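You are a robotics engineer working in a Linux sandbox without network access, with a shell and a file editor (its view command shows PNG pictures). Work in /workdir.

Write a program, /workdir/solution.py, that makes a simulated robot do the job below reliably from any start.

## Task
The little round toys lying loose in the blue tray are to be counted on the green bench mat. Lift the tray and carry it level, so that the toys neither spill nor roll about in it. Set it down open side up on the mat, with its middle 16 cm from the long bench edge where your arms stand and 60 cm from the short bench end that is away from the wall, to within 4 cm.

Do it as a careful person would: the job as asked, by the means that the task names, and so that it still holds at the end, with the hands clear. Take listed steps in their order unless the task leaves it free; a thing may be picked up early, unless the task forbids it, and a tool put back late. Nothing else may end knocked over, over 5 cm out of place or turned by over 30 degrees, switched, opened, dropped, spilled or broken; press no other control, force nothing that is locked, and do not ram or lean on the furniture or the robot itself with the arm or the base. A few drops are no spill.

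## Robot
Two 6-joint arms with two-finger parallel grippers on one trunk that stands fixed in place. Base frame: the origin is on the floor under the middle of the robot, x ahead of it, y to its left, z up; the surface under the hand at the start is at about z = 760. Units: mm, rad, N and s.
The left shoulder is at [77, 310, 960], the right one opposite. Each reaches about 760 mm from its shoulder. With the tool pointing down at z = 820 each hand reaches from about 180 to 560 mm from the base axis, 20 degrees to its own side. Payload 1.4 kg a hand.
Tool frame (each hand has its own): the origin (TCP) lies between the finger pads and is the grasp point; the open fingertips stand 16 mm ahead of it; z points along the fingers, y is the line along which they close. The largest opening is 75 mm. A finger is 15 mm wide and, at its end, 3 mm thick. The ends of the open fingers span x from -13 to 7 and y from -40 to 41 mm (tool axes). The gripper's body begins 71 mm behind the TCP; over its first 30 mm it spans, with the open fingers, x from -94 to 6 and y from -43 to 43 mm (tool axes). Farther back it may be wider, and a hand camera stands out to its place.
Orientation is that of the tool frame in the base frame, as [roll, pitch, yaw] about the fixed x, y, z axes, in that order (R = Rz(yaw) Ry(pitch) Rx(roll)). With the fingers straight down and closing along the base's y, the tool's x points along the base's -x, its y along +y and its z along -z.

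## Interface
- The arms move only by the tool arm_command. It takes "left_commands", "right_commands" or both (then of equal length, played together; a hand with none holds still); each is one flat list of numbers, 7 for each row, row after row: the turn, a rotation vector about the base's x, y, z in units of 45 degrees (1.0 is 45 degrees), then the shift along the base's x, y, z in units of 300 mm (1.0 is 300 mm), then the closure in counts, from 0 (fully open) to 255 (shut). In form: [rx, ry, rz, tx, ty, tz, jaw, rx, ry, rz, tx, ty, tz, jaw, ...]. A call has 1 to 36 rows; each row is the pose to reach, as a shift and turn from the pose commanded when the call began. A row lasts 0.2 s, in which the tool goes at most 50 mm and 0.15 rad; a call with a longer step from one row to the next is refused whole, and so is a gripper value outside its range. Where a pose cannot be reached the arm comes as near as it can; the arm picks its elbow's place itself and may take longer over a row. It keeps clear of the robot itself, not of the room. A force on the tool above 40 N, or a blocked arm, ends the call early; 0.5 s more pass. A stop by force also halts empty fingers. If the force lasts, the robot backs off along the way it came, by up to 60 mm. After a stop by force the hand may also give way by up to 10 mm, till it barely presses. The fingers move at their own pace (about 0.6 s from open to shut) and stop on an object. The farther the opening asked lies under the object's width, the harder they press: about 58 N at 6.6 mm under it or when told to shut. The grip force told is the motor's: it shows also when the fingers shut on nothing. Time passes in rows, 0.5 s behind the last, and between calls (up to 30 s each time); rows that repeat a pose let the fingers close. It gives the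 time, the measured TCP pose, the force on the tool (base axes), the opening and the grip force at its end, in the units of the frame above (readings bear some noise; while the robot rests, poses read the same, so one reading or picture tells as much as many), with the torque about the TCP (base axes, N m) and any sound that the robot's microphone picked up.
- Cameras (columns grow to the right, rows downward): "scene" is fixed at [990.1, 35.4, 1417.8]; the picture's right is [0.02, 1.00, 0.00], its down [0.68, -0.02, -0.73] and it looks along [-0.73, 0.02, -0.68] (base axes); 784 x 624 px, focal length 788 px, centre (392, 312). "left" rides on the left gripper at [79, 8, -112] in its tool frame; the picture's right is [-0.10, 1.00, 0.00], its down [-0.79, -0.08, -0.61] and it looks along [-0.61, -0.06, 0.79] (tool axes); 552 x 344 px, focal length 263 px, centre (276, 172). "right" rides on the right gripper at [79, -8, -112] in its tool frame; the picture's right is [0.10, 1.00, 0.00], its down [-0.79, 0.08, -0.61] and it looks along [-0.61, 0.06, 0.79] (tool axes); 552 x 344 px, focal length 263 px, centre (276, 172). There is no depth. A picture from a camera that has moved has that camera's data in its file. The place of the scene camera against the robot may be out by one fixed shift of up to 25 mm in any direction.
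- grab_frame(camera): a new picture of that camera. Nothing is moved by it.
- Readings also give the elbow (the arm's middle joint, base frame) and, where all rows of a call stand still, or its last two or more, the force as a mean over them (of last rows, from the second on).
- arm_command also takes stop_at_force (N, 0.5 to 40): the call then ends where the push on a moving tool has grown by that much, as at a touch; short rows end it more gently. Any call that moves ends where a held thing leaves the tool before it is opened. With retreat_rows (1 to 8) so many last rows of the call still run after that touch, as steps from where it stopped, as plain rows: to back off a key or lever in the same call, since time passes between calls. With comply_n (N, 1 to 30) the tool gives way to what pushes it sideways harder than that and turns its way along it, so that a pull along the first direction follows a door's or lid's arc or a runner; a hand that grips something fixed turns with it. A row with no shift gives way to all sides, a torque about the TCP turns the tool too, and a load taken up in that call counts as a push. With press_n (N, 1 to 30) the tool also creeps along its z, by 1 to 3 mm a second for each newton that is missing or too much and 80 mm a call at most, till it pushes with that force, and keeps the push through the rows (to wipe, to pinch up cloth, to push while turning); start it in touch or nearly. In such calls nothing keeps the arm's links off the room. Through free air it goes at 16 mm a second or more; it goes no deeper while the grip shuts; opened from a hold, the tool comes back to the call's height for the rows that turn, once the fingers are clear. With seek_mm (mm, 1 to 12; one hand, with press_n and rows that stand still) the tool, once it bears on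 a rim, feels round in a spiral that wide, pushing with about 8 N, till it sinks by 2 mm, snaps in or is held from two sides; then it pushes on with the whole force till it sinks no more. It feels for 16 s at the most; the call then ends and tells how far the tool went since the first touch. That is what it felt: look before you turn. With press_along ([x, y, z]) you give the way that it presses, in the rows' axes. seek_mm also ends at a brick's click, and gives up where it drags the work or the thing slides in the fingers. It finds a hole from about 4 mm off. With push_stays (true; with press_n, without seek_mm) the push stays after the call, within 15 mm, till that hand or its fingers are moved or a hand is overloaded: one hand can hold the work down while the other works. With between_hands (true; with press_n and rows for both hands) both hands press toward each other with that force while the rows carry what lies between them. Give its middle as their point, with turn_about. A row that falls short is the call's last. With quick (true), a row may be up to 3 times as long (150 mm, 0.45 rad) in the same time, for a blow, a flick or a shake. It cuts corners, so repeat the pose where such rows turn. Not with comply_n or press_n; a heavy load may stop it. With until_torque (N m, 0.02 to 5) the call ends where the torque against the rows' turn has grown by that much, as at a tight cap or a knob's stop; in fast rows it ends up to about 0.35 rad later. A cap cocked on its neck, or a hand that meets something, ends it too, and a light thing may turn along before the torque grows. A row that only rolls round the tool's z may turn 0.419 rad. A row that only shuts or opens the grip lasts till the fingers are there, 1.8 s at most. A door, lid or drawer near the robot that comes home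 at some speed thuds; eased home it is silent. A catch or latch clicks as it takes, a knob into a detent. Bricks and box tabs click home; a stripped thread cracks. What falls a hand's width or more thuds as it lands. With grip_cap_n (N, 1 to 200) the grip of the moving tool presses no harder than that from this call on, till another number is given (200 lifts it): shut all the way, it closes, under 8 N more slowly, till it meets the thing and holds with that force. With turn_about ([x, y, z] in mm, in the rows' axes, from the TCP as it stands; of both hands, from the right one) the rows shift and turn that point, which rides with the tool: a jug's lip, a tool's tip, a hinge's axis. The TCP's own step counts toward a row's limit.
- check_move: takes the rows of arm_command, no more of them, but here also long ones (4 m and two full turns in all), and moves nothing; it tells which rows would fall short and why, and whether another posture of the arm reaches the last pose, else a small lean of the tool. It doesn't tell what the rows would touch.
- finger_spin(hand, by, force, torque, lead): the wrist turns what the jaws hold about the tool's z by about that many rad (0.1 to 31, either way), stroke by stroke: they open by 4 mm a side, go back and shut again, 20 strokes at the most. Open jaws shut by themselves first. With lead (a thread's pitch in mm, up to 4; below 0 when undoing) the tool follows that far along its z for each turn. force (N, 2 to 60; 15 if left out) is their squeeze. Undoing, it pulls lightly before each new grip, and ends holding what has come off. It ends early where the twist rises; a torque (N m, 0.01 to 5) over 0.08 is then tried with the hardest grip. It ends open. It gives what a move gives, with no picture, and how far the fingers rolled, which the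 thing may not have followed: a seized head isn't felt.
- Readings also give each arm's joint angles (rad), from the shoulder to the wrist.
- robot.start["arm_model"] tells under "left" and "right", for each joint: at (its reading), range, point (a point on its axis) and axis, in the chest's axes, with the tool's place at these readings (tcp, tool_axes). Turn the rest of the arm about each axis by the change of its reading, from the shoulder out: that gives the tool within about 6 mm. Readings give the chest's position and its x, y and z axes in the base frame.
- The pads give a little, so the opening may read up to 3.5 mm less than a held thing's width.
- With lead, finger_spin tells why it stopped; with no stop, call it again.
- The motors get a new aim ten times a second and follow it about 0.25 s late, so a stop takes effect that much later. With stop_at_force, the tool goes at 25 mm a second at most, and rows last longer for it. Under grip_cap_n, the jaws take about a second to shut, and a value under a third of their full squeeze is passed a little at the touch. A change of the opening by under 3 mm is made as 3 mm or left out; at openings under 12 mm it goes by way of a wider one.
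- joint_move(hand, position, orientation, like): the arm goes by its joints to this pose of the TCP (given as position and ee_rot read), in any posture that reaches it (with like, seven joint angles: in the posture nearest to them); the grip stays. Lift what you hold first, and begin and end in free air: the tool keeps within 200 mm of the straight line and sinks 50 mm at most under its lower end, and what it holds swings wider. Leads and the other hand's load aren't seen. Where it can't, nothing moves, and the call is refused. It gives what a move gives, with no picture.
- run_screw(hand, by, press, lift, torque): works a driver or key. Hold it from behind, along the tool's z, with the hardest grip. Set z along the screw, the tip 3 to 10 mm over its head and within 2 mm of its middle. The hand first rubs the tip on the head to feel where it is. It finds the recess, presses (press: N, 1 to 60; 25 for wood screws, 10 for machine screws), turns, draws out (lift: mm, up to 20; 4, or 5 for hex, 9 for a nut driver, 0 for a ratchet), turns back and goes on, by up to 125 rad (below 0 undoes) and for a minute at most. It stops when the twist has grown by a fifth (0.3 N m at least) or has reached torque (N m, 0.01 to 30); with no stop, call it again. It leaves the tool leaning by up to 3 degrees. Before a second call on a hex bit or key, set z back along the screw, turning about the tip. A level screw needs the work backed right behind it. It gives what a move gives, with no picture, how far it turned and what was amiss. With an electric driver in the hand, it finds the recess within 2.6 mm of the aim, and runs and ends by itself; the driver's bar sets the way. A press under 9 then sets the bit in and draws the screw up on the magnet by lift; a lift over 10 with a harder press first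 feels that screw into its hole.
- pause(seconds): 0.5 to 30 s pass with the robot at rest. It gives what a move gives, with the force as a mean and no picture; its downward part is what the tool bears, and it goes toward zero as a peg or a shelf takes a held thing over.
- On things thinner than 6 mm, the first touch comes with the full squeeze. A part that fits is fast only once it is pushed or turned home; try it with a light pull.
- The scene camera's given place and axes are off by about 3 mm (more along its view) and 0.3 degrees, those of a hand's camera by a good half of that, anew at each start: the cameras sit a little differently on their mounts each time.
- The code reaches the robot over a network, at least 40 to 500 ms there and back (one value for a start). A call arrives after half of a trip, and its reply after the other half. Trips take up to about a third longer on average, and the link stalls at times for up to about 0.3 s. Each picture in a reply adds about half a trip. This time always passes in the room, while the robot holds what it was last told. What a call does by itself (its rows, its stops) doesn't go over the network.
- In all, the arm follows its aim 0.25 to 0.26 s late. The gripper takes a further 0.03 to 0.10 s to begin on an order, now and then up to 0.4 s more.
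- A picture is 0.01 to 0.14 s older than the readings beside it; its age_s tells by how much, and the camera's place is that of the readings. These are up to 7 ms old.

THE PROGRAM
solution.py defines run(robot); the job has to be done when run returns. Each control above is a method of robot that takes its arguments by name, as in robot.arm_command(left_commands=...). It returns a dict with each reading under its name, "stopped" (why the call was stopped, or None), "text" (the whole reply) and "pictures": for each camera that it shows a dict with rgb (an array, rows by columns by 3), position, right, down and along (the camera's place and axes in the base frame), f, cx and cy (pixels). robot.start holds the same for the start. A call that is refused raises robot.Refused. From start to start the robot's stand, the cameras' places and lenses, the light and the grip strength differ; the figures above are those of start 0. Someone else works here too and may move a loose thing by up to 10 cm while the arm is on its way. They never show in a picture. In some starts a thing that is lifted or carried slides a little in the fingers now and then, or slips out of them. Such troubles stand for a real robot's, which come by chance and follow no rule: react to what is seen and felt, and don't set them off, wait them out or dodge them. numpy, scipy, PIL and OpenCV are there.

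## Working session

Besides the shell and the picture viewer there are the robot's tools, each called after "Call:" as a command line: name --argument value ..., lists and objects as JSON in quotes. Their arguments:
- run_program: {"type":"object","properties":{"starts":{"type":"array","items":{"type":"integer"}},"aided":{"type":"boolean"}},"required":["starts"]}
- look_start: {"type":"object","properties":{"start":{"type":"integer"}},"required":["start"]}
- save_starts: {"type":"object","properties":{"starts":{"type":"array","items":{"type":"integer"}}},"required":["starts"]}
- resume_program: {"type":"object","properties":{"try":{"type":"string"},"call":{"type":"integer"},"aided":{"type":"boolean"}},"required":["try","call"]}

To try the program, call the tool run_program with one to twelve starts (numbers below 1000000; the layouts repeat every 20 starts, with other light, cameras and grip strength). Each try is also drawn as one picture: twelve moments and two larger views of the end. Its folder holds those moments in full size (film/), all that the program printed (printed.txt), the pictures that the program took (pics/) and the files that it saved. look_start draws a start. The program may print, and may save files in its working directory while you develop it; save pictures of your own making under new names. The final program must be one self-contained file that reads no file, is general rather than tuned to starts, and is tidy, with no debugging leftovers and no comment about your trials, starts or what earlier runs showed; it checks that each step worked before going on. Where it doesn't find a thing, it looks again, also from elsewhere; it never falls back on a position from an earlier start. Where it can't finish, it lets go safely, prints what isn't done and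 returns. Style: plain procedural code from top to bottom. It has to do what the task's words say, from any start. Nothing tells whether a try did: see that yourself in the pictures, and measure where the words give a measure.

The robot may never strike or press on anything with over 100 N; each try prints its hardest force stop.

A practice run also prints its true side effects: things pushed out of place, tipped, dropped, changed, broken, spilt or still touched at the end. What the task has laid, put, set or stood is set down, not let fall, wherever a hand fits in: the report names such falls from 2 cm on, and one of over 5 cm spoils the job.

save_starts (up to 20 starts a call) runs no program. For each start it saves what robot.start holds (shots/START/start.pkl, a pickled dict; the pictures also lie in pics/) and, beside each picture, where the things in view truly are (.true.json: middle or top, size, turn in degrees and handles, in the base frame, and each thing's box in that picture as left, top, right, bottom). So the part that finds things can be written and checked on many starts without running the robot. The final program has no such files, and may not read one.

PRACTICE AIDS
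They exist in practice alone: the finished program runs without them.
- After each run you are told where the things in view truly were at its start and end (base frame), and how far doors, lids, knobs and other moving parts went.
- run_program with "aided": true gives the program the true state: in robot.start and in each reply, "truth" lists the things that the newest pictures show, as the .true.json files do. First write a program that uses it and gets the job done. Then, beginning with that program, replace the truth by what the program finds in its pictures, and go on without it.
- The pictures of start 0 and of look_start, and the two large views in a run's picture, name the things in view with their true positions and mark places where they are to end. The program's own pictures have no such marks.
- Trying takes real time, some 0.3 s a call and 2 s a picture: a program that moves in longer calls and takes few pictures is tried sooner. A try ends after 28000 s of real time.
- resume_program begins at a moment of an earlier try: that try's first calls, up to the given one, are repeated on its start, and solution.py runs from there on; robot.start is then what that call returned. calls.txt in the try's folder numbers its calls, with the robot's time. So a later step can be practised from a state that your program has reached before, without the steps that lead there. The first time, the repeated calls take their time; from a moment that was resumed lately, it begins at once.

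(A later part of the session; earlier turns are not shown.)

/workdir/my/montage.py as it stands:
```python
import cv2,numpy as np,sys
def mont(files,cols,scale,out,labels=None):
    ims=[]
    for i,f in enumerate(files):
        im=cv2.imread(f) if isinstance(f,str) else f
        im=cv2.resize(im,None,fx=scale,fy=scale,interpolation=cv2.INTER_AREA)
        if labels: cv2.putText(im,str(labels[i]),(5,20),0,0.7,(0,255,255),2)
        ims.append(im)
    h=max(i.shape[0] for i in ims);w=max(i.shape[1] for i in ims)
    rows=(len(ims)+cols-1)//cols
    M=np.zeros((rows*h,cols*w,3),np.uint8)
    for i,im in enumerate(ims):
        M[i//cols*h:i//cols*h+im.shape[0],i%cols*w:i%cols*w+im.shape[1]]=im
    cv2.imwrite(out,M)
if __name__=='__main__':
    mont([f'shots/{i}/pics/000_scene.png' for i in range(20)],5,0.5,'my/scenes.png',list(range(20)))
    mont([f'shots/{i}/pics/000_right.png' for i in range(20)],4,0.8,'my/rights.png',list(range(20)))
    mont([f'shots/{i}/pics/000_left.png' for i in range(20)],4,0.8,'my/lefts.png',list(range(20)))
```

```bash
cd /workdir; cat > my/kin.py <<'E'
import numpy as np, pickle
from scipy.spatial.transform import Rotation as Rot
def rotv(v): return Rot.from_rotvec(v).as_matrix()
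def logr(R): return Rot.from_matrix(R).as_rotvec()
def rpy(e): return Rot.from_euler('xyz',e).as_matrix()
J=[0,1,3,4,5,6]
def fk(m,q,chest=np.array([0,0,960.]),full=False):
    R=np.eye(3);t=np.zeros(3);pts=[];axs=[]
    for j in J:
        a=np.array(m['axis'][j]);a=a/np.linalg.norm(a);p=np.array(m['point'][j])
        pts.append(R@p+t+chest);axs.append(R@a)
        Rj=rotv(a*(q[j]-m['at'][j]))
        t=t+R@(p-Rj@p);R=R@Rj
    T=np.array(m['tool_axes']).T
    U,_,V=np.linalg.svd(T);T=U@V
    P=R@np.array(m['tcp'])+t+chest
    if full: return P,R@T,np.array(pts),np.array(axs)
    return P,R@T
def ik(m,P,R,q0=None):
    q=np.array(m['at'] if q0 is None else q0,float);rg=np.array(m['range'])
    for it in range(100):
        p,r,pts,axs=fk(m,q,full=True)
        e=np.r_[P-p,200*logr(R@r.T)]
        if np.linalg.norm(e)<0.05: break
        Jm=np.vstack([np.cross(axs,p-pts).T,200*axs.T])
        dq=np.linalg.solve(Jm.T@Jm+100*np.eye(6),Jm.T@e)
        dq*=min(1,0.3/np.abs(dq).max())
        q[J]+=dq;q=np.clip(q,rg[:,0],rg[:,1])
    return q,np.linalg.norm(e)
def tool(yaw,tilt):
    """yaw 0, tilt 0: fingers down, tool x along -X. tilt>0: fingers lean toward heading yaw."""
    return rotv([0,0,yaw])@rotv([0,-tilt,0])@np.diag([-1.,1,-1])
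if __name__=='__main__':
    d=pickle.load(open('/workdir/shots/0/start.pkl','rb'));M=d['arm_model']
    d1=pickle.load(open('/workdir/shots/1/start.pkl','rb'))
    for h in M:
        p,r=fk(M[h],d1[h+'_joint angles']);print(p,d1[h+'_position'],logr(r@rpy(d1[h+'_ee_rot']).T))
    np.set_printoptions(precision=2,suppress=True,linewidth=200)
    u=np.array([1,1,0])/2**.5;v=np.array([1,-1,0])/2**.5
    for c in [(636,99),(566,170),(361,-163),(290,-92)]:
        c=np.array([*c,795.])
        for name,off,yaw in [('nearlong',-83*v,45),('nearlong',-83*v,-135),('farlong',83*v,45),('nearshort',-118*u,-45),('nearshort',-118*u,135),('farshort',118*u,-45)]:
            for h in M:
                s=''
                for tilt in [-30,-15,0,15,30,45,60]:
                    q,e=ik(M[h],c+off,tool(np.radians(yaw),np.radians(tilt)))
                    rg=np.array(M[h]['range'])[J];mar=np.minimum(q[J]-rg[:,0],rg[:,1]-q[J]).min()
                    s+=f' {tilt}:{mar:.2f}' if e<0.5 else ''
                if s: print(c[:2],name,yaw,h,s)
E
python3 my/kin.py
```

```text
[246.37602867 480.45229827 993.50056048] [246.4, 480.8, 993.5] [ 9.85340409e-05  1.73676632e-04 -4.86166307e-04]
[321.6054691  -89.11641756 966.36963781] [321.8, -88.9, 966.8] [-9.76738231e-05  1.87081621e-03  4.15496732e-04]
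[636.  99.] nearlong 45 left  15:0.30 30:0.66 45:0.81 60:0.56
[636.  99.] nearlong 45 right  60:0.82
[636.  99.] nearlong -135 left  -30:0.15 -15:0.11 0:0.05
[636.  99.] nearshort -45 left  30:0.99 45:1.19 60:1.03
[636.  99.] farshort -45 left  60:0.77
[566. 170.] nearlong 45 left  -15:0.13 0:0.50 15:0.78 30:1.03 45:0.85 60:0.60
[566. 170.] nearlong 45 right  60:0.80
[566. 170.] nearlong -135 left  -30:0.06 -15:0.02
[566. 170.] farlong 45 left  60:0.55
[566. 170.] farlong 45 right  60:0.76
[566. 170.] nearshort -45 left  0:0.30 15:0.83 30:1.29 45:1.03 60:0.80
[566. 170.] farshort -45 left  30:0.40 45:1.00 60:0.82
[ 361. -163.] nearlong 45 left  -30:0.51 -15:0.42 0:0.34 15:0.23 30:0.11
[ 361. -163.] nearlong 45 right  -30:0.16 -15:0.51 0:0.85 15:0.83 30:0.55 45:0.29 60:0.09
[ 361. -163.] nearlong -135 left  -15:0.31 0:0.48 15:0.60 30:0.66 45:0.58 60:0.46
[ 361. -163.] farlong 45 right  -30:0.01 -15:0.40 0:0.74 15:1.07 30:0.86 45:0.63 60:0.45
[ 361. -163.] nearshort -45 left  30:0.75 45:1.11 60:1.10
[ 361. -163.] nearshort -45 right  -30:0.65 -15:0.81 0:0.65 15:0.51 30:0.40 45:0.35 60:0.38
[ 361. -163.] nearshort 135 right  -30:0.36 -15:0.33 0:0.13
[ 361. -163.] farshort -45 left  15:0.51 30:1.13 45:1.30 60:0.90
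[ 361. -163.] farshort -45 right  -30:0.20 -15:0.43 0:0.59 15:0.70 30:0.68 45:0.59 60:0.46
[290. -92.] nearlong 45 left  -30:0.51 -15:0.40 0:0.29 15:0.17 30:0.01
[290. -92.] nearlong 45 right  -30:0.15 -15:0.50 0:0.84 15:0.86 30:0.58 45:0.33 60:0.12
[290. -92.] nearlong -135 left  -30:0.43 -15:0.63 0:0.78 15:0.81 30:0.71 45:0.60 60:0.45
[290. -92.] farlong 45 left  -30:0.36 -15:0.31 0:0.17
[290. -92.] farlong 45 right  -30:0.13 -15:0.49 0:0.83 15:0.90 30:0.62 45:0.38 60:0.18
[290. -92.] nearshort -45 left  15:0.72 30:1.17 45:1.14 60:0.97
[290. -92.] nearshort -45 right  -30:0.64 -15:0.53 0:0.45 15:0.42 30:0.31 45:0.01
[290. -92.] nearshort 135 right  -30:0.55 -15:0.46 0:0.42 15:0.40 30:0.14
[290. -92.] farshort -45 left  0:0.48 15:0.95 30:1.13 45:0.83 60:0.61
[290. -92.] farshort -45 right  -30:0.52 -15:0.62 0:0.63 15:0.53 30:0.41 45:0.26 60:0.03
```

```bash
cd /workdir; cat > my/tri.py <<'E'
import pickle,numpy as np
def ray(i,x,y):
    p=pickle.load(open(f'shots/{i}/start.pkl','rb'))['pictures']['scene']
    r=p['along']+p['right']*(x-p['cx'])/p['f']+p['down']*(y-p['cy'])/p['f']
    return p['position'],r/np.linalg.norm(r)
def tri(l):
    A=0;b=0
    for i,x,y in l:
        o,r=ray(i,x,y);M=np.eye(3)-np.outer(r,r);A=A+M;b=b+M@o
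    return np.linalg.solve(A,b).round()
print(tri([(0,682,232),(1,596,424),(3,(1523-1176)*2,153*2),(5,296*2,(469-312)*2),(12,(1124-784)*2,(764-624)*2),(18,(1481-1176)*2,(1086-936)*2)]))
print(tri([(0,693,193),(3,(1529-1176)*2,136*2),(5,299*2,(452-312)*2),(12,(1128-784)*2,(748-624)*2),(8,(1473-1176)*2,(409-312)*2)]))
print(tri([(0,644,99),(1,709,311),(3,(1528-1176)*2,101*2),(12,(1126-784)*2,(700-624)*2)]))
E
python3 my/tri.py
cat > solution.py <<'E'
import numpy as np, pickle, time
from scipy.spatial.transform import Rotation as Rot
def rotv(v): return Rot.from_rotvec(v).as_matrix()
def logr(R): return Rot.from_matrix(R).as_rotvec()
def rpy(e): return Rot.from_euler('xyz',e).as_matrix()
def tool(yaw,tilt):
    return rotv([0,0,np.radians(yaw)])@rotv([0,-np.radians(tilt),0])@np.diag([-1.,1,-1])
def run(robot):
    log=[robot.start]
    cmd={h:[np.array(robot.start[h+'_position']),rpy(robot.start[h+'_ee_rot']),0] for h in ('left','right')}
    def move(**goal):
        n=2
        for h,(p,R) in goal.items():
            n=max(n,int(np.linalg.norm(p-cmd[h][0])/35)+1,int(np.linalg.norm(logr(R@cmd[h][1].T))/0.11)+1)
        args={}
        for h,(p,R) in goal.items():
            rows=[]
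            for s in list(np.arange(1,n+1)/n)+[1,1]:
                rows+=list(s*logr(R@cmd[h][1].T)/(np.pi/4))+list(s*(p-cmd[h][0])/300)+[0]
            args[h+'_commands']=[float(x) for x in rows]
            cmd[h][:2]=[p,R]
        r=robot.arm_command(**args)
        print(r['text'][:1500] if len(log)<2 else (r['stopped'],r['time']),list(r['pictures']))
        for h in goal: print(h,np.round(np.array(r[h+'_position'])-cmd[h][0],1),np.degrees(logr(rpy(r[h+'_ee_rot'])@cmd[h][1].T)).round(1),r[h+'_force'])
        r=dict(r);r['cmd']={h:list(cmd[h]) for h in cmd}
        log.append(r)
        return r
    T={t['name']:t for t in robot.start['truth']}
    c=np.array(T['parts tray']['centre']);c[2]=0
    v=np.array([1,-1,0])/2**.5;u=np.array([1,1,0])/2**.5
    A=np.array
    L=[(A([330,300,1030.]),tool(0,20)),(c-120*v-60*u+[0,0,1000],tool(0,30)),(c-85*v+[0,0,930],tool(45,20)),(c-85*v+[0,0,870],tool(45,20)),(c-85*v-200*u+[0,0,900],tool(45,10)),(c-85*v-380*u+[0,0,900],tool(45,10))]
    R=[(A([330,-300,1050.]),tool(0,0)),(A([250,-500,1050.]),tool(-60,15)),(A([100,-600,1050.]),tool(-100,20)),(A([0,-620,1000.]),tool(-135,20)),(A([-100,-600,1000.]),tool(-135,10)),(A([100,-600,1000.]),tool(-135,30))]
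    for l,r in zip(L,R): move(left=l,right=r)
    pickle.dump(log,open('log.pkl','wb'))
E
```

```text
[152. 434. 786.]
[165. 435. 855.]
[-92. 430. 843.]
```

```bash
cd /workdir; python3 - <<'E'
s=open('solution.py').read()
i=s.index("    R=[(A([330,-300");j=s.index("    for l,r in zip")
s=s[:i]+"    R=[(A([330,-250,1050.]),tool(0,0)),(A([300,-300,1080.]),tool(-60,15)),(A([280,-330,1100.]),tool(-90,30)),(A([260,-340,1100.]),tool(-110,15)),(A([260,-340,1050.]),tool(-110,0)),(A([300,-300,1100.]),tool(-60,50))]\n"+s[j:]
open('solution.py','w').write(s)
E
```

```text
(no output)
```

Call:
run_program --starts '[1]' --aided true

```text
start 1: the program ran to its end; ended at 13 s after 6 calls; force stops 0; side effects: none; picture: runs/003_start1/film.png
truly, at the start (base frame, mm): parts tray middle [566.0, 170.0, 785.0], turned -45.0 degrees; bench top [523.0, -240.0, 760.0], turned -135.0 degrees; light pen plug middle [274.0, -272.0, 767.0], turned -45.0 degrees; television plug middle [605.0, -143.0, 857.0], turned -123.0 degrees; power meter middle [624.0, -112.0, 809.0], turned -123.0 degrees; meter reset key middle [644.0, -118.0, 840.0], slid to -0.0 (shut 0.0, open 1.0); light pen middle [234.0, -368.0, 767.0], turned -135.0 degrees; meter mode key middle [657.0, -98.0, 840.0], slid to -0.0 (shut 0.0, open 1.0); phono plug middle [418.0, -389.0, 765.0], turned 74.0 degrees; television mains cord middle [329.0, -430.0, 791.0]; power adapter middle [673.0, -31.0, 811.0], turned -123.0 degrees; toy blob middle [580.0, 127.0, 777.0], turned -135.0 degrees; console reset button middle [508.0, -402.0, 831.0], slid to -0.0 (shut 0.0, open 3.0); console power switch middle [540.0, -403.0, 832.0], slid to 12.0 (shut 0.0, open 12.0); gamepad plug middle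 [627.0, -296.0, 791.0], turned 179.0 degrees; power board middle [685.0, -19.0, 777.0], turned -123.0 degrees
truly, at the end (base frame, mm): parts tray middle [566.0, 170.0, 785.0], turned -45.0 degrees; bench top [523.0, -240.0, 760.0], turned -135.0 degrees; light pen plug middle [274.0, -272.0, 767.0], turned -45.0 degrees; light pen middle [234.0, -368.0, 767.0], turned -135.0 degrees; television mains cord middle [329.0, -430.0, 791.0]; console reset button middle [508.0, -402.0, 831.0], slid to -0.0 (shut 0.0, open 3.0); phono plug middle [418.0, -389.0, 765.0], turned 74.0 degrees; console power switch middle [540.0, -403.0, 832.0], slid to 12.0 (shut 0.0, open 12.0); television plug middle [605.0, -143.0, 857.0], turned -123.0 degrees; power meter middle [624.0, -112.0, 809.0], turned -123.0 degrees; black lead middle [406.0, -500.0, 762.0]; game cartridge middle [580.0, -441.0, 828.0], turned 179.0 degrees; meter reset key middle [644.0, -118.0, 840.0], slid to -0.0 (shut 0.0, open 1.0); gamepad plug middle [627.0, -296.0, 791.0], turned 179.0 degrees; sixteen-bit game console middle [580.0, -431.0, 794.0], turned 179.0 degrees; television remote middle [258.0, -541.0, 769.0], turned -31.0 degrees
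truly, parts that move: meter reset key slides from 0 (shut) to 1 (open) mm: -0 at the start, -0 to -0 on the way, -0 at the end; meter mode key slides from 0 (shut) to 1 (open) mm: -0 at the start, -0 to -0 on the way, -0 at the end; console reset button slides from 0 (shut) to 3 (open) mm: -0 at the start, -0 to -0 on the way, -0 at the end; console power switch slides from 0 (shut) to 12 (open) mm: 12 at the start, 12 to 12 on the way, 12 at the end; power board switch turns from -12 (shut) to 12 (open) degrees: 12 at the start, 12 to 12 on the way, 12 at the end
time: 1.6
left_position: [315.7, 329.7, 1022.8]
left_ee_rot: [-3.138, 0.281, 3.135]
left_force: [4.4, 0.7, 3.1]
left_wrist_torque: [-0.05, 0.05, -0.03]
left_finger_gap: 74.9
left_grip_force: 0.1
left_joint angles: [-0.119, -0.133, 0.0, 1.768, 1.229, 1.534, -0.12]
left_elbow: [44.9, 298.0, 1221.8]
right_position: [329.0, -213.5, 1026.8]
right_ee_rot: [-3.134, 0.002, 3.14]
right_force: [5.3, 2.2, 1.9]
right_wrist_torque: [-0.04, 0.04, 0.06]
right_finger_gap: 74.9
right_grip_force: 0.1
right_joint angles: [0.274, 0.218, 0.0, 1.395, 1.529, 1.58, 0.276]
right_elbow: [134.0, -278.8, 1217.9]
right hand out of reach, approached as far as the arm can: row 5 (row 5: joint 4 at its end (1 is at the shoulder); short by 11.0 mm and 0.0 rad)
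left joints allow a turn about the tool's z of: [2.094, -2.269]
right joints allow a turn about the tool's z of: [1.745, -2.443]
chest position: [0.2, -0.1, 960.2]
chest axes: [[1.0, 0.0, 0.0], [0.0, 1.0, 0.0], [0.0, 0.0, 1.0]] []
left [-14.3  29.7  -7.2] [-0.2  3.9 -0.4] [4.4, 0.7, 3.1]
right [ -1.   36.5 -23.2] [-0.4 -0.1 -0.1] [5.3, 2.2, 1.9]
(None, 4.3) []
left [-16.6  31.6  -6.2] [-0.1  3.8 -0.1] [1.9, 0.5, 0.6]
right [  2.8  42.1 -26.3] [0.8 0.9 6.4] [1.3, 1.0, 1.0]
(None, 5.2) []
left [-74.4  14.3  55.3] [  2.   -5.  -39.7] [-4.2, 1.5, -2.4]
right [ 22.3  69.4 -46.3] [14.7  4.9 34.6] [2.4, 1.0, 3.1]
(None, 7.0) []
left [-72.2  13.7  61. ] [  2.   -5.6 -39.6] [-0.7, -0.7, 1.6]
right [ 20.7  68.1 -46.3] [11.6 -8.4 34.6] [1.3, 1.5, 2.2]
(None, 9.2) []
left [-71.4  13.1  52.4] [ -2.9  -9.6 -38.8] [1.8, -0.7, -0.7]
right [ 20.5  68.  -46. ] [  8.9 -16.5  31.5] [2.4, 0.7, 2.3]
(None, 12.7) []
left [-72.8  15.9  55.6] [ -2.9  -9.9 -38.6] [0.3, 3.4, -1.8]
right [ 19.2  68.1 -47.9] [ 4.9 21.  30. ] [-0.7, -1.8, -0.9]
```

```bash
cd /workdir; cat > my/lib.py <<'E'
import numpy as np, pickle, time
from scipy.spatial.transform import Rotation as Rot
def rotv(v): return Rot.from_rotvec(v).as_matrix()
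def logr(R): return Rot.from_matrix(R).as_rotvec()
def rpy(e): return Rot.from_euler('xyz',e).as_matrix()
A=np.array
J=[0,1,3,4,5,6]
def tool(yaw,tilt):
    return rotv([0,0,np.radians(yaw)])@rotv([0,-np.radians(tilt),0])@np.diag([-1.,1,-1])
def fk(m,q,chest=np.array([0,0,960.]),full=False):
    R=np.eye(3);t=np.zeros(3);pts=[];axs=[]
    for j in J:
        a=np.array(m['axis'][j]);a=a/np.linalg.norm(a);p=np.array(m['point'][j])
        pts.append(R@p+t+chest);axs.append(R@a)
        Rj=rotv(a*(q[j]-m['at'][j]))
        t=t+R@(p-Rj@p);R=R@Rj
    T=np.array(m['tool_axes']).T
    U,_,V=np.linalg.svd(T);T=U@V
    P=R@np.array(m['tcp'])+t+chest
    if full: return P,R@T,np.array(pts),np.array(axs)
    return P,R@T
def ik(m,P,R,q0=None):
    q=np.array(m['at'] if q0 is None else q0,float);rg=np.array(m['range'])
    for it in range(100):
        p,r,pts,axs=fk(m,q,full=True)
        e=np.r_[P-p,200*logr(R@r.T)]
        if np.linalg.norm(e)<0.05: break
        Jm=np.vstack([np.cross(axs,p-pts).T,200*axs.T])
        dq=np.linalg.solve(Jm.T@Jm+100*np.eye(6),Jm.T@e)
        dq*=min(1,0.3/np.abs(dq).max())
        q[J]+=dq;q=np.clip(q,rg[:,0],rg[:,1])
    return q,np.linalg.norm(e)
class Bot:
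    def __init__(s,robot):
        s.r=robot;s.log=[robot.start];s.M=robot.start['arm_model'];s.last=robot.start
        s.cmd={h:[np.array(robot.start[h+'_position']),rpy(robot.start[h+'_ee_rot']),0] for h in ('left','right')}
    def play(s,paths,jaw=None,**kw):
        args={}
        for h,P in paths.items():
            rows=[]
            if jaw is not None: s.cmd[h][2]=jaw
            for p,R in P: rows+=list(logr(R@s.cmd[h][1].T)/(np.pi/4))+list((p-s.cmd[h][0])/300)+[s.cmd[h][2]]
            args[h+'_commands']=[float(x) for x in rows]
            s.cmd[h][:2]=list(P[-1])
        r=s.r.arm_command(**args,**kw);s.last=r
        ex=[l for l in r['text'].split('\n') if not l.startswith(('left_','right_','chest','time','left joints','right joints'))]
        for h in paths: print(r['time'],r['stopped'],h,np.round(r[h+'_position']),np.round(np.array(r[h+'_position'])-s.cmd[h][0],1),np.degrees(logr(rpy(r[h+'_ee_rot'])@s.cmd[h][1].T)).round(1),r[h+'_force'],r[h+'_wrist_torque'],r[h+'_finger_gap'],ex)
        return r
    def jmove(s,**goal):
        Q={};n=2
        for h,g in goal.items():
            q0,e0=ik(s.M[h],*s.cmd[h][:2],s.last[h+'_joint angles'])
            if len(g)==2:
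                q1,e=ik(s.M[h],*g,q0)
                if e>1: print('UNREACH',h,g[0],e)
            else: q1=A(g,float)
            rg=A(s.M[h]['range']);q1[J]=np.clip(q1[J],rg[J,0]+.02,rg[J,1]-.02)
            Q[h]=(q0,q1)
            P=[fk(s.M[h],q0+(q1-q0)*t) for t in np.linspace(0,1,21)]
            for a,b in zip(P,P[1:]): n=max(n,int(20*np.linalg.norm(a[0]-b[0])/40)+1,int(20*np.linalg.norm(logr(a[1]@b[1].T))/0.12)+1)
        return s.play({h:[fk(s.M[h],q0+(q1-q0)*t) for t in list(np.arange(1,n+1)/n)+[1,1]] for h,(q0,q1) in Q.items()})
    def lin(s,h,p,R=None,n=10,smooth=True,hold=1,**kw):
        p0,R0=s.cmd[h][:2];R=R0 if R is None else R
        w=logr(R@R0.T);T=np.arange(1,n+1)/n
        if smooth: T=T**3*(10-15*T+6*T*T)
        return s.play({h:[(p0+(p-p0)*t,rotv(w*t)@R0) for t in list(T)+[1]*hold]},**kw)
    def snap(s,*cams):
        out=[]
        for c in cams:
            r=dict(s.r.grab_frame(camera=c));r['cam']=c;r['reading']=dict(s.last);r['cmd']={h:list(s.cmd[h]) for h in s.cmd}
            if len(s.log)==1: print(r.keys(),r['text'])
            s.log.append(r);out.append(r)
        return out
    def save(s): pickle.dump(s.log,open('log.pkl','wb'))
E
cat > my/e1.py <<'E'
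def run(robot):
    b=Bot(robot)
    T={t['name']:t for t in robot.start['truth']}
    c=np.array(T['parts tray']['centre']);c[2]=0
    v=np.array([1,-1,0])/2**.5;u=np.array([1,1,0])/2**.5
    L=[(A([330,300,1030.]),tool(0,20)),(c-120*v-60*u+[0,0,1000],tool(0,30)),(c-85*v+[0,0,930],tool(45,20)),(c-85*v+[0,0,870],tool(45,20)),(c-85*v-200*u+[0,0,900],tool(45,10)),(c-85*v-330*u+[0,0,900],tool(45,10))]
    R=[(A([330,-250,1030.]),tool(0,10)),(A([280,-330,1080.]),tool(-40,50)),(A([260,-380,1080.]),tool(-80,50)),(A([200,-450,1050.]),tool(-80,30)),(A([150,-460,1000.]),tool(-90,10)),(A([150,-460,1000.]),tool(-130,10))]
    for l,r in zip(L,R):
        b.jmove(left=l,right=r);b.snap('left','right')
    b.snap('scene')
    b.save()
E
python3 - <<'E'
import sys,pickle;sys.path.insert(0,'/workdir/my')
from lib import *
M=pickle.load(open('/workdir/shots/1/start.pkl','rb'))['arm_model']
np.set_printoptions(precision=2,suppress=True,linewidth=200)
R=[(A([330,-250,1030.]),tool(0,10)),(A([280,-330,1080.]),tool(-40,50)),(A([260,-380,1080.]),tool(-80,50)),(A([200,-450,1050.]),tool(-80,30)),(A([150,-460,1000.]),tool(-90,10)),(A([150,-460,1000.]),tool(-130,10))]
for p,r in R:
    q,e=ik(M['right'],p,r);print(q,e,fk(M['right'],q,full=True)[2][2:5].round().tolist())
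E
cat my/lib.py my/e1.py > solution.py
```

```text
[0.17 0.03 0.   1.58 1.36 1.6  0.17] 0.0021358172964140265 [[89.0, -295.0, 1224.0], [332.0, -252.0, 1274.0], [383.0, -243.0, 1208.0]]
[ 0.23 -0.59  0.    1.99  1.12  2.23  0.71] 0.0005486119877992014 [[-63.0, -329.0, 1180.0], [162.0, -276.0, 1281.0], [235.0, -259.0, 1244.0]]
[ 0.1  -0.31  0.    1.79  1.54  2.44  1.45] 10.949597996411372 [[-1.0, -306.0, 1211.0], [236.0, -283.0, 1294.0], [284.0, -278.0, 1226.0]]
[-0.67 -0.46  0.    1.92  1.27  1.91  0.65] 0.0003378766914478115 [[-16.0, -239.0, 1197.0], [169.0, -387.0, 1284.0], [220.0, -428.0, 1232.0]]
[-1.09 -0.33  0.    2.    1.31  1.65  0.47] 0.0018213436507782288 [[30.0, -242.0, 1210.0], [145.0, -464.0, 1245.0], [168.0, -509.0, 1177.0]]
[-1.13 -0.33  0.    2.    1.4   1.73  1.13] 0.0021391464881801536 [[32.0, -240.0, 1210.0], [138.0, -466.0, 1245.0], [157.0, -507.0, 1174.0]]
```

Call:
run_program --starts '[1]' --aided true

```text
start 1: the program ran to its end; ended at 16 s after 19 calls; force stops 0; side effects: none; picture: runs/004_start1/film.png
truly, at the start (base frame, mm): parts tray middle [566.0, 170.0, 785.0], turned -45.0 degrees; bench top [523.0, -240.0, 760.0], turned -135.0 degrees; light pen plug middle [274.0, -272.0, 767.0], turned -45.0 degrees; television plug middle [605.0, -143.0, 857.0], turned -123.0 degrees; power meter middle [624.0, -112.0, 809.0], turned -123.0 degrees; meter reset key middle [644.0, -118.0, 840.0], slid to -0.0 (shut 0.0, open 1.0); light pen middle [234.0, -368.0, 767.0], turned -135.0 degrees; meter mode key middle [657.0, -98.0, 840.0], slid to -0.0 (shut 0.0, open 1.0); phono plug middle [418.0, -389.0, 765.0], turned 74.0 degrees; television mains cord middle [329.0, -430.0, 791.0]; power adapter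 middle [673.0, -31.0, 811.0], turned -123.0 degrees; toy blob middle [580.0, 127.0, 777.0], turned -135.0 degrees; console reset button middle [508.0, -402.0, 831.0], slid to -0.0 (shut 0.0, open 3.0); console power switch middle [540.0, -403.0, 832.0], slid to 12.0 (shut 0.0, open 12.0); gamepad plug middle [627.0, -296.0, 791.0], turned 179.0 degrees; power board middle [685.0, -19.0, 777.0], turned -123.0 degrees
truly, at the end (base frame, mm): parts tray middle [566.0, 170.0, 785.0], turned -45.0 degrees; bench top [523.0, -240.0, 760.0], turned -135.0 degrees; light pen cord middle [100.0, -464.0, 763.0]; television remote seven key middle [257.0, -514.0, 779.0], slid to -0.0 (shut 0.0, open 1.0); television remote aspect key middle [239.0, -543.0, 779.0], slid to -0.0 (shut 0.0, open 1.0); television remote left key middle [231.0, -557.0, 779.0], slid to -0.0 (shut 0.0, open 1.0); television remote quieter key middle [223.0, -571.0, 779.0], slid to -0.0 (shut 0.0, open 1.0); television remote zero key middle [262.0, -534.0, 779.0], slid to -0.0 (shut 0.0, open 1.0); television remote eight key middle [270.0, -522.0, 779.0], slid to -0.0 (shut 0.0, open 1.0); television remote up key middle [252.0, -551.0, 779.0], slid to -0.0 (shut 0.0, open 1.0); television remote menu key middle [214.0, -589.0, 779.0], slid to -0.0 (shut 0.0, open 1.0); television remote down key middle [236.0, -579.0, 779.0], slid to -0.0 (shut 0.0, open 1.0); light pen middle [234.0, -368.0, 767.0], turned -135.0 degrees; television remote nine key middle [282.0, -530.0, 779.0], slid to -0.0 (shut 0.0, open 1.0); television remote av key middle [265.0, -559.0, 779.0], slid to -0.0 (shut 0.0, open 1.0); television remote middle [258.0, -541.0, 769.0], turned -31.0 degrees
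truly, parts that move: meter reset key slides from 0 (shut) to 1 (open) mm: -0 at the start, -0 to -0 on the way, -0 at the end; meter mode key slides from 0 (shut) to 1 (open) mm: -0 at the start, -0 to -0 on the way, -0 at the end; console reset button slides from 0 (shut) to 3 (open) mm: -0 at the start, -0 to -0 on the way, -0 at the end; console power switch slides from 0 (shut) to 12 (open) mm: 12 at the start, 12 to 12 on the way, 12 at the end; power board switch turns from -12 (shut) to 12 (open) degrees: 12 at the start, 12 to 12 on the way, 12 at the end; television remote aspect key slides from 0 (shut) to 1 (open) mm: -0 at the start, -0 to -0 on the way, -0 at the end; television remote zero key slides from 0 (shut) to 1 (open) mm: -0 at the start, -0 to -0 on the way, -0 at the end; television remote left key slides from 0 (shut) to 1 (open) mm: -0 at the start, -0 to -0 on the way, -0 at the end
2.2 None left [ 330.  300. 1029.] [-0.2  0.  -0.9] [-0.2  0.4 -0.2] [2.5, 0.1, 1.9] [-0.03, 0.0, -0.06] 74.9 []
2.2 None right [ 333. -248. 1029.] [ 2.6  1.5 -0.9] [ 0.1 -0.1 -0.5] [2.1, 1.2, 3.1] [0.01, -0.06, -0.04] 74.9 []
dict_keys(['stopped', 'text', 'taken', 'truth', 'pictures', 'cam', 'reading', 'cmd']) taken
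5.4 None left [ 436.  214. 1000.] [-3.1  1.4 -0.2] [-0.3  0.2 -0.5] [-3.7, 1.0, -1.3] [0.0, 0.06, -0.04] 74.9 []
5.4 None right [ 279. -330. 1080.] [-0.6 -0.2  0.3] [-0.1  0.5  0.2] [0.5, 1.5, 2.4] [-0.01, 0.08, 0.0] 74.9 []
UNREACH right [ 260. -380. 1080.] 10.949597996411372
8.2 None left [505. 228. 932.] [-1.3 -2.2  2. ] [-0.3 -0.3 -0.8] [-5.2, -0.4, -1.4] [-0.01, 0.01, -0.04] 74.9 []
8.2 None right [ 272. -377. 1078.] [ 0.3  1.6 -2.8] [0.4 0.3 0.6] [-2.1, -0.9, -2.6] [0.06, 0.0, 0.05] 74.9 []
10.6 None left [506. 227. 877.] [ 0.3 -3.   7.1] [-0.4 -0.7 -0.7] [-0.1, -0.1, 0.8] [-0.08, 0.02, -0.09] 74.9 []
10.6 None right [ 200. -451. 1051.] [ 0.5 -0.6  0.6] [-0.3  0.4 -0.2] [3.3, 0.2, 1.5] [0.01, 0.04, -0.05] 74.9 []
13.2 None left [368.  88. 898.] [ 3.1 -0.5 -2.5] [ 0.4 -0.2 -0.4] [5.0, -2.7, 0.3] [-0.03, -0.02, -0.06] 74.9 []
13.2 None right [ 152. -462. 1003.] [ 1.8 -1.7  2.6] [-1.  -0.6 -0.1] [0.2, -0.5, 1.7] [-0.02, 0.0, -0.02] 74.9 []
15.8 None left [274.  -4. 898.] [ 1.4 -1.3 -1.6] [-0.   0.1 -0.2] [1.7, -0.7, -0.5] [-0.02, -0.03, -0.07] 74.9 []
15.8 None right [ 152. -461. 1001.] [ 1.8 -1.1  0.8] [-0.2 -0.8  0.4] [0.0, -0.5, -0.1] [-0.03, -0.08, 0.07] 74.9 []
```

```bash
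cd /workdir; ls runs/004_start1 runs/004_start1/pics | head -60; cat > my/mv.py <<'E'
import sys,glob;sys.path.insert(0,'/workdir/my')
from montage import mont
run,pat=sys.argv[1],sys.argv[2];cols=int(sys.argv[3]) if len(sys.argv)>3 else 3;sc=float(sys.argv[4]) if len(sys.argv)>4 else 1
F=sorted(glob.glob(f'/workdir/runs/{run}*/pics/*{pat}.png'))
if len(sys.argv)>5: F=eval('F['+sys.argv[5]+']')
mont(F,cols,sc,'/workdir/my/v.png',[f.split('/')[-1][:-4] for f in F])
E
python3 my/mv.py 004 t 3 1 2:
```

```text
runs/004_start1:
calls.txt
film
film.png
log.pkl
pics
printed.txt
solution.py

runs/004_start1/pics:
000_left.json
000_left.png
000_right.json
000_right.png
000_scene.json
000_scene.png
002_left.json
002_left.png
003_right.json
003_right.png
006_left.json
006_left.png
007_right.json
007_right.png
009_left.json
009_left.png
010_right.json
010_right.png
013_left.json
013_left.png
014_right.json
014_right.png
016_left.json
016_left.png
017_right.json
017_right.png
020_left.json
020_left.png
021_right.json
021_right.png
022_scene.json
022_scene.png
```

View /workdir/my/v.png

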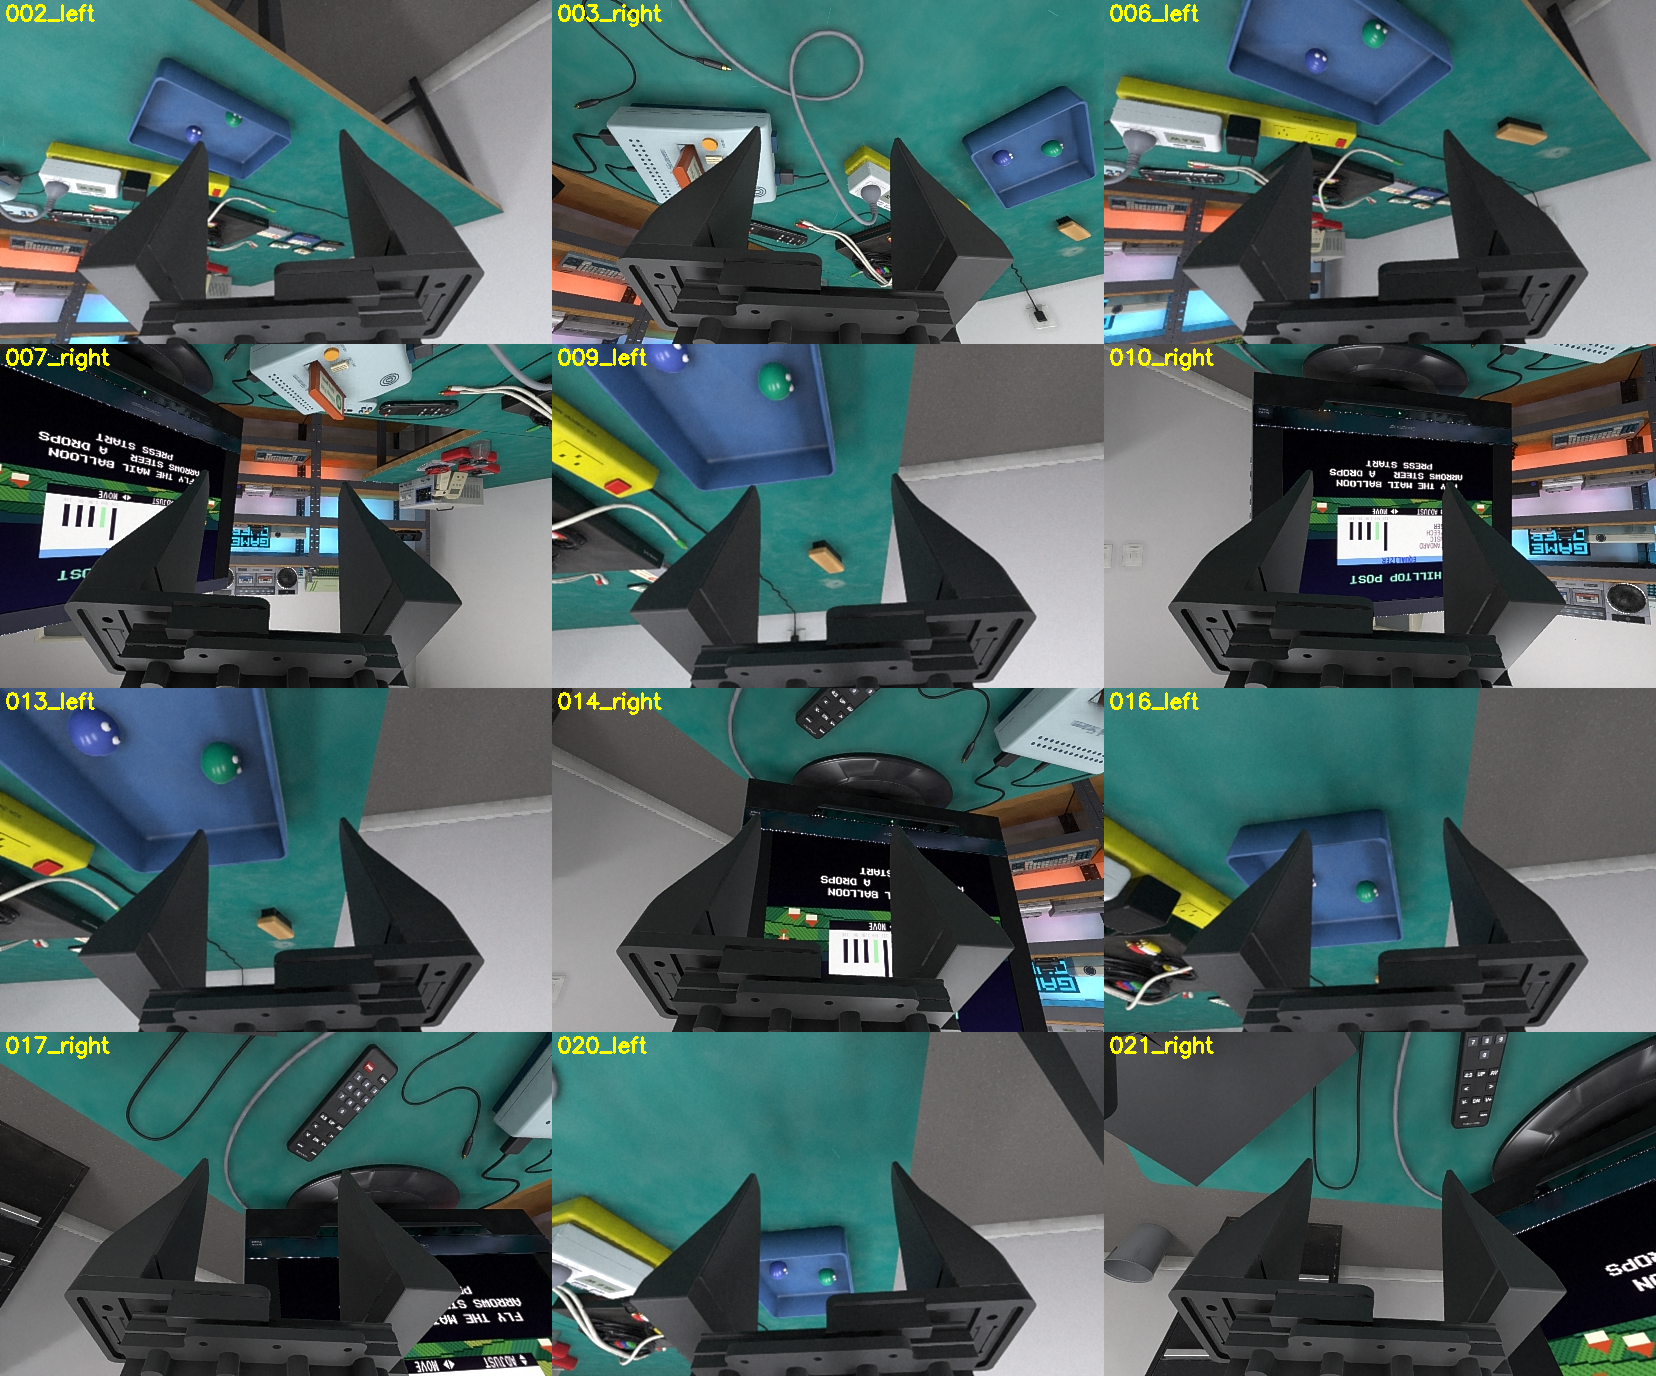

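```bash
cd /workdir; cat > my/ov.py <<'E'
import sys,glob,pickle;sys.path.insert(0,'/workdir/my')
from lib import *
from montage import mont
import cv2
def load(run): return pickle.load(open(glob.glob(f'/workdir/runs/{run}*/log.pkl')[0],'rb'))
def proj(p,X):
    D=np.asarray(X,float)-p['position'];z=D@p['along']
    return np.stack([p['cx']+p['f']*(D@p['right'])/z,p['cy']+p['f']*(D@p['down'])/z],-1),z
def draw(im,p,X,col):
    x,z=proj(p,X)
    for a,k in zip(x,z):
        if k>5 and abs(a).max()<3000: cv2.circle(im,(int(round(a[0]*16)),int(round(a[1]*16))),10,col,-1,cv2.LINE_AA,4)
def rect(c,yaw,sx,sy,z,step=8):
    u=A([np.cos(yaw),np.sin(yaw),0]);v=A([-u[1],u[0],0]);c=A([c[0],c[1],z]);P=[]
    for s in(-1,1):
        P+=[c+u*t+v*s*sy/2 for t in np.arange(-sx/2,sx/2+.1,step)]+[c+v*t+u*s*sx/2 for t in np.arange(-sy/2,sy/2+.1,step)]
    return A(P)
if __name__=='__main__':
    L=load(sys.argv[1]);T={t['name']:t for t in L[0]['truth']};t=T['parts tray']
    bc=A(t['centre'][:2])+A([-42.4,-410.1])
    ims=[];lab=[]
    for k in eval(sys.argv[2]):
        r=L[k];p=r['pictures'][r['cam']];im=np.ascontiguousarray(p['rgb'][...,::-1])
        draw(im,p,rect(t['centre'],np.radians(t['yaw']),170,240,810),(0,0,255))
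        draw(im,p,rect(bc,np.radians(45),1320,860,760),(0,255,255))
        ims.append(im);lab.append(k)
    mont(ims,3,1,'/workdir/my/v.png',lab)
E
python3 my/ov.py 004 '[1,2,3,5,7,9,10,11,12]'; python3 -c "
import sys;sys.path.insert(0,'my')
from ov import *
L=load('004');print(L[1]['truth'][:2]);print({k:v for k,v in L[1]['pictures']['left'].items() if k!='rgb'})"
```

```text
[{'name': 'parts tray', 'centre': [566.0, 170.0, 785.0], 'size': [170.0, 240.0, 50.0], 'yaw': -45.0, 'tilt': 0, 'foot_top_z': [760.0, 810.0]}, {'name': 'bench', 'top': [523.0, -240.0, 760.0], 'size': [1260.0, 820.0], 'yaw': -135.0}]
{'position': array([ 218.2,  308.4, 1108.4]), 'right': array([0.0939, 0.9952, 0.0281]), 'down': array([ 0.535 , -0.0742,  0.8416]), 'along': array([ 0.8397, -0.0639, -0.5393]), 'f': 262.8, 'cx': 276.0, 'cy': 172.0, 'age_s': 0.036}
```

View /workdir/my/v.png

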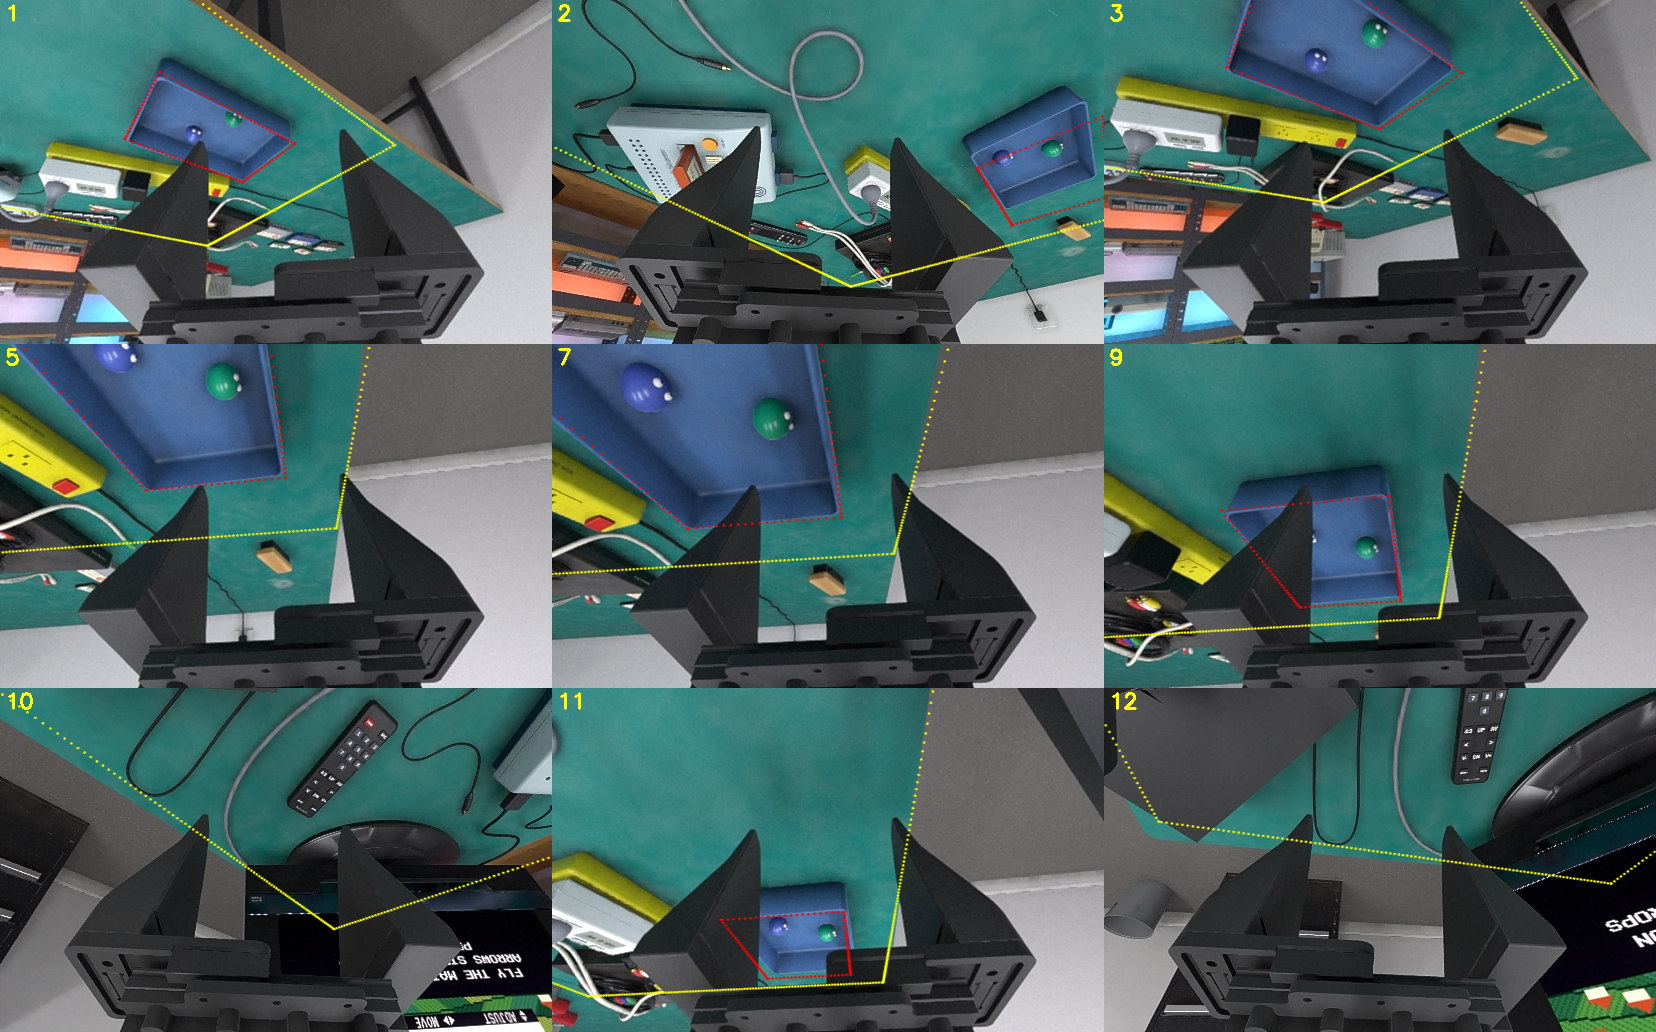

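```bash
cd /workdir; cat > my/e2.py <<'E'
def run(robot):
    b=Bot(robot)
    T={t['name']:t for t in robot.start['truth']}
    c=np.array(T['parts tray']['centre']);c[2]=0
    v=np.array([1,-1,0])/2**.5;u=np.array([1,1,0])/2**.5
    def tell(*cams):
        for r in b.snap(*cams):
            print('   ',[(t['name'],t['centre'],t['yaw'],t['tilt'],t['foot_top_z']) for t in r['truth'] if 'tray' in t['name'] or 'toy' in t['name']])
    g=c-83.5*v;R=tool(45,15)
    b.cmd['left'][2]=150
    b.jmove(left=(g+[0,0,900],R))
    b.lin('left',g+[0,0,840],n=6);tell('left')
    err=A(b.last['left_position'])-b.cmd['left'][0]
    b.lin('left',g+[0,0,790]-err,n=8);tell('left')
    b.lin('left',b.cmd['left'][0],n=4,jaw=255);tell('left','scene')
    b.lin('left',b.cmd['left'][0]+[0,0,55],n=14);tell('left','scene')
    R0=b.cmd['left'][1];p0=b.cmd['left'][0]
    for a in [2,4,6,8,10,13]:
        b.lin('left',p0,rotv(u*np.radians(a))@R0,n=6,hold=5);tell('scene')
    b.lin('left',p0,R0,n=12,hold=5);tell('scene')
    b.lin('left',p0-[0,0,55],R0,n=14);tell('left','scene')
    b.lin('left',b.cmd['left'][0],n=4,jaw=150)
    b.lin('left',g+[0,0,900],n=10);tell('left','scene')
    b.save()
E
cat my/lib.py my/e2.py > solution.py
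```

```text
(no output)
```

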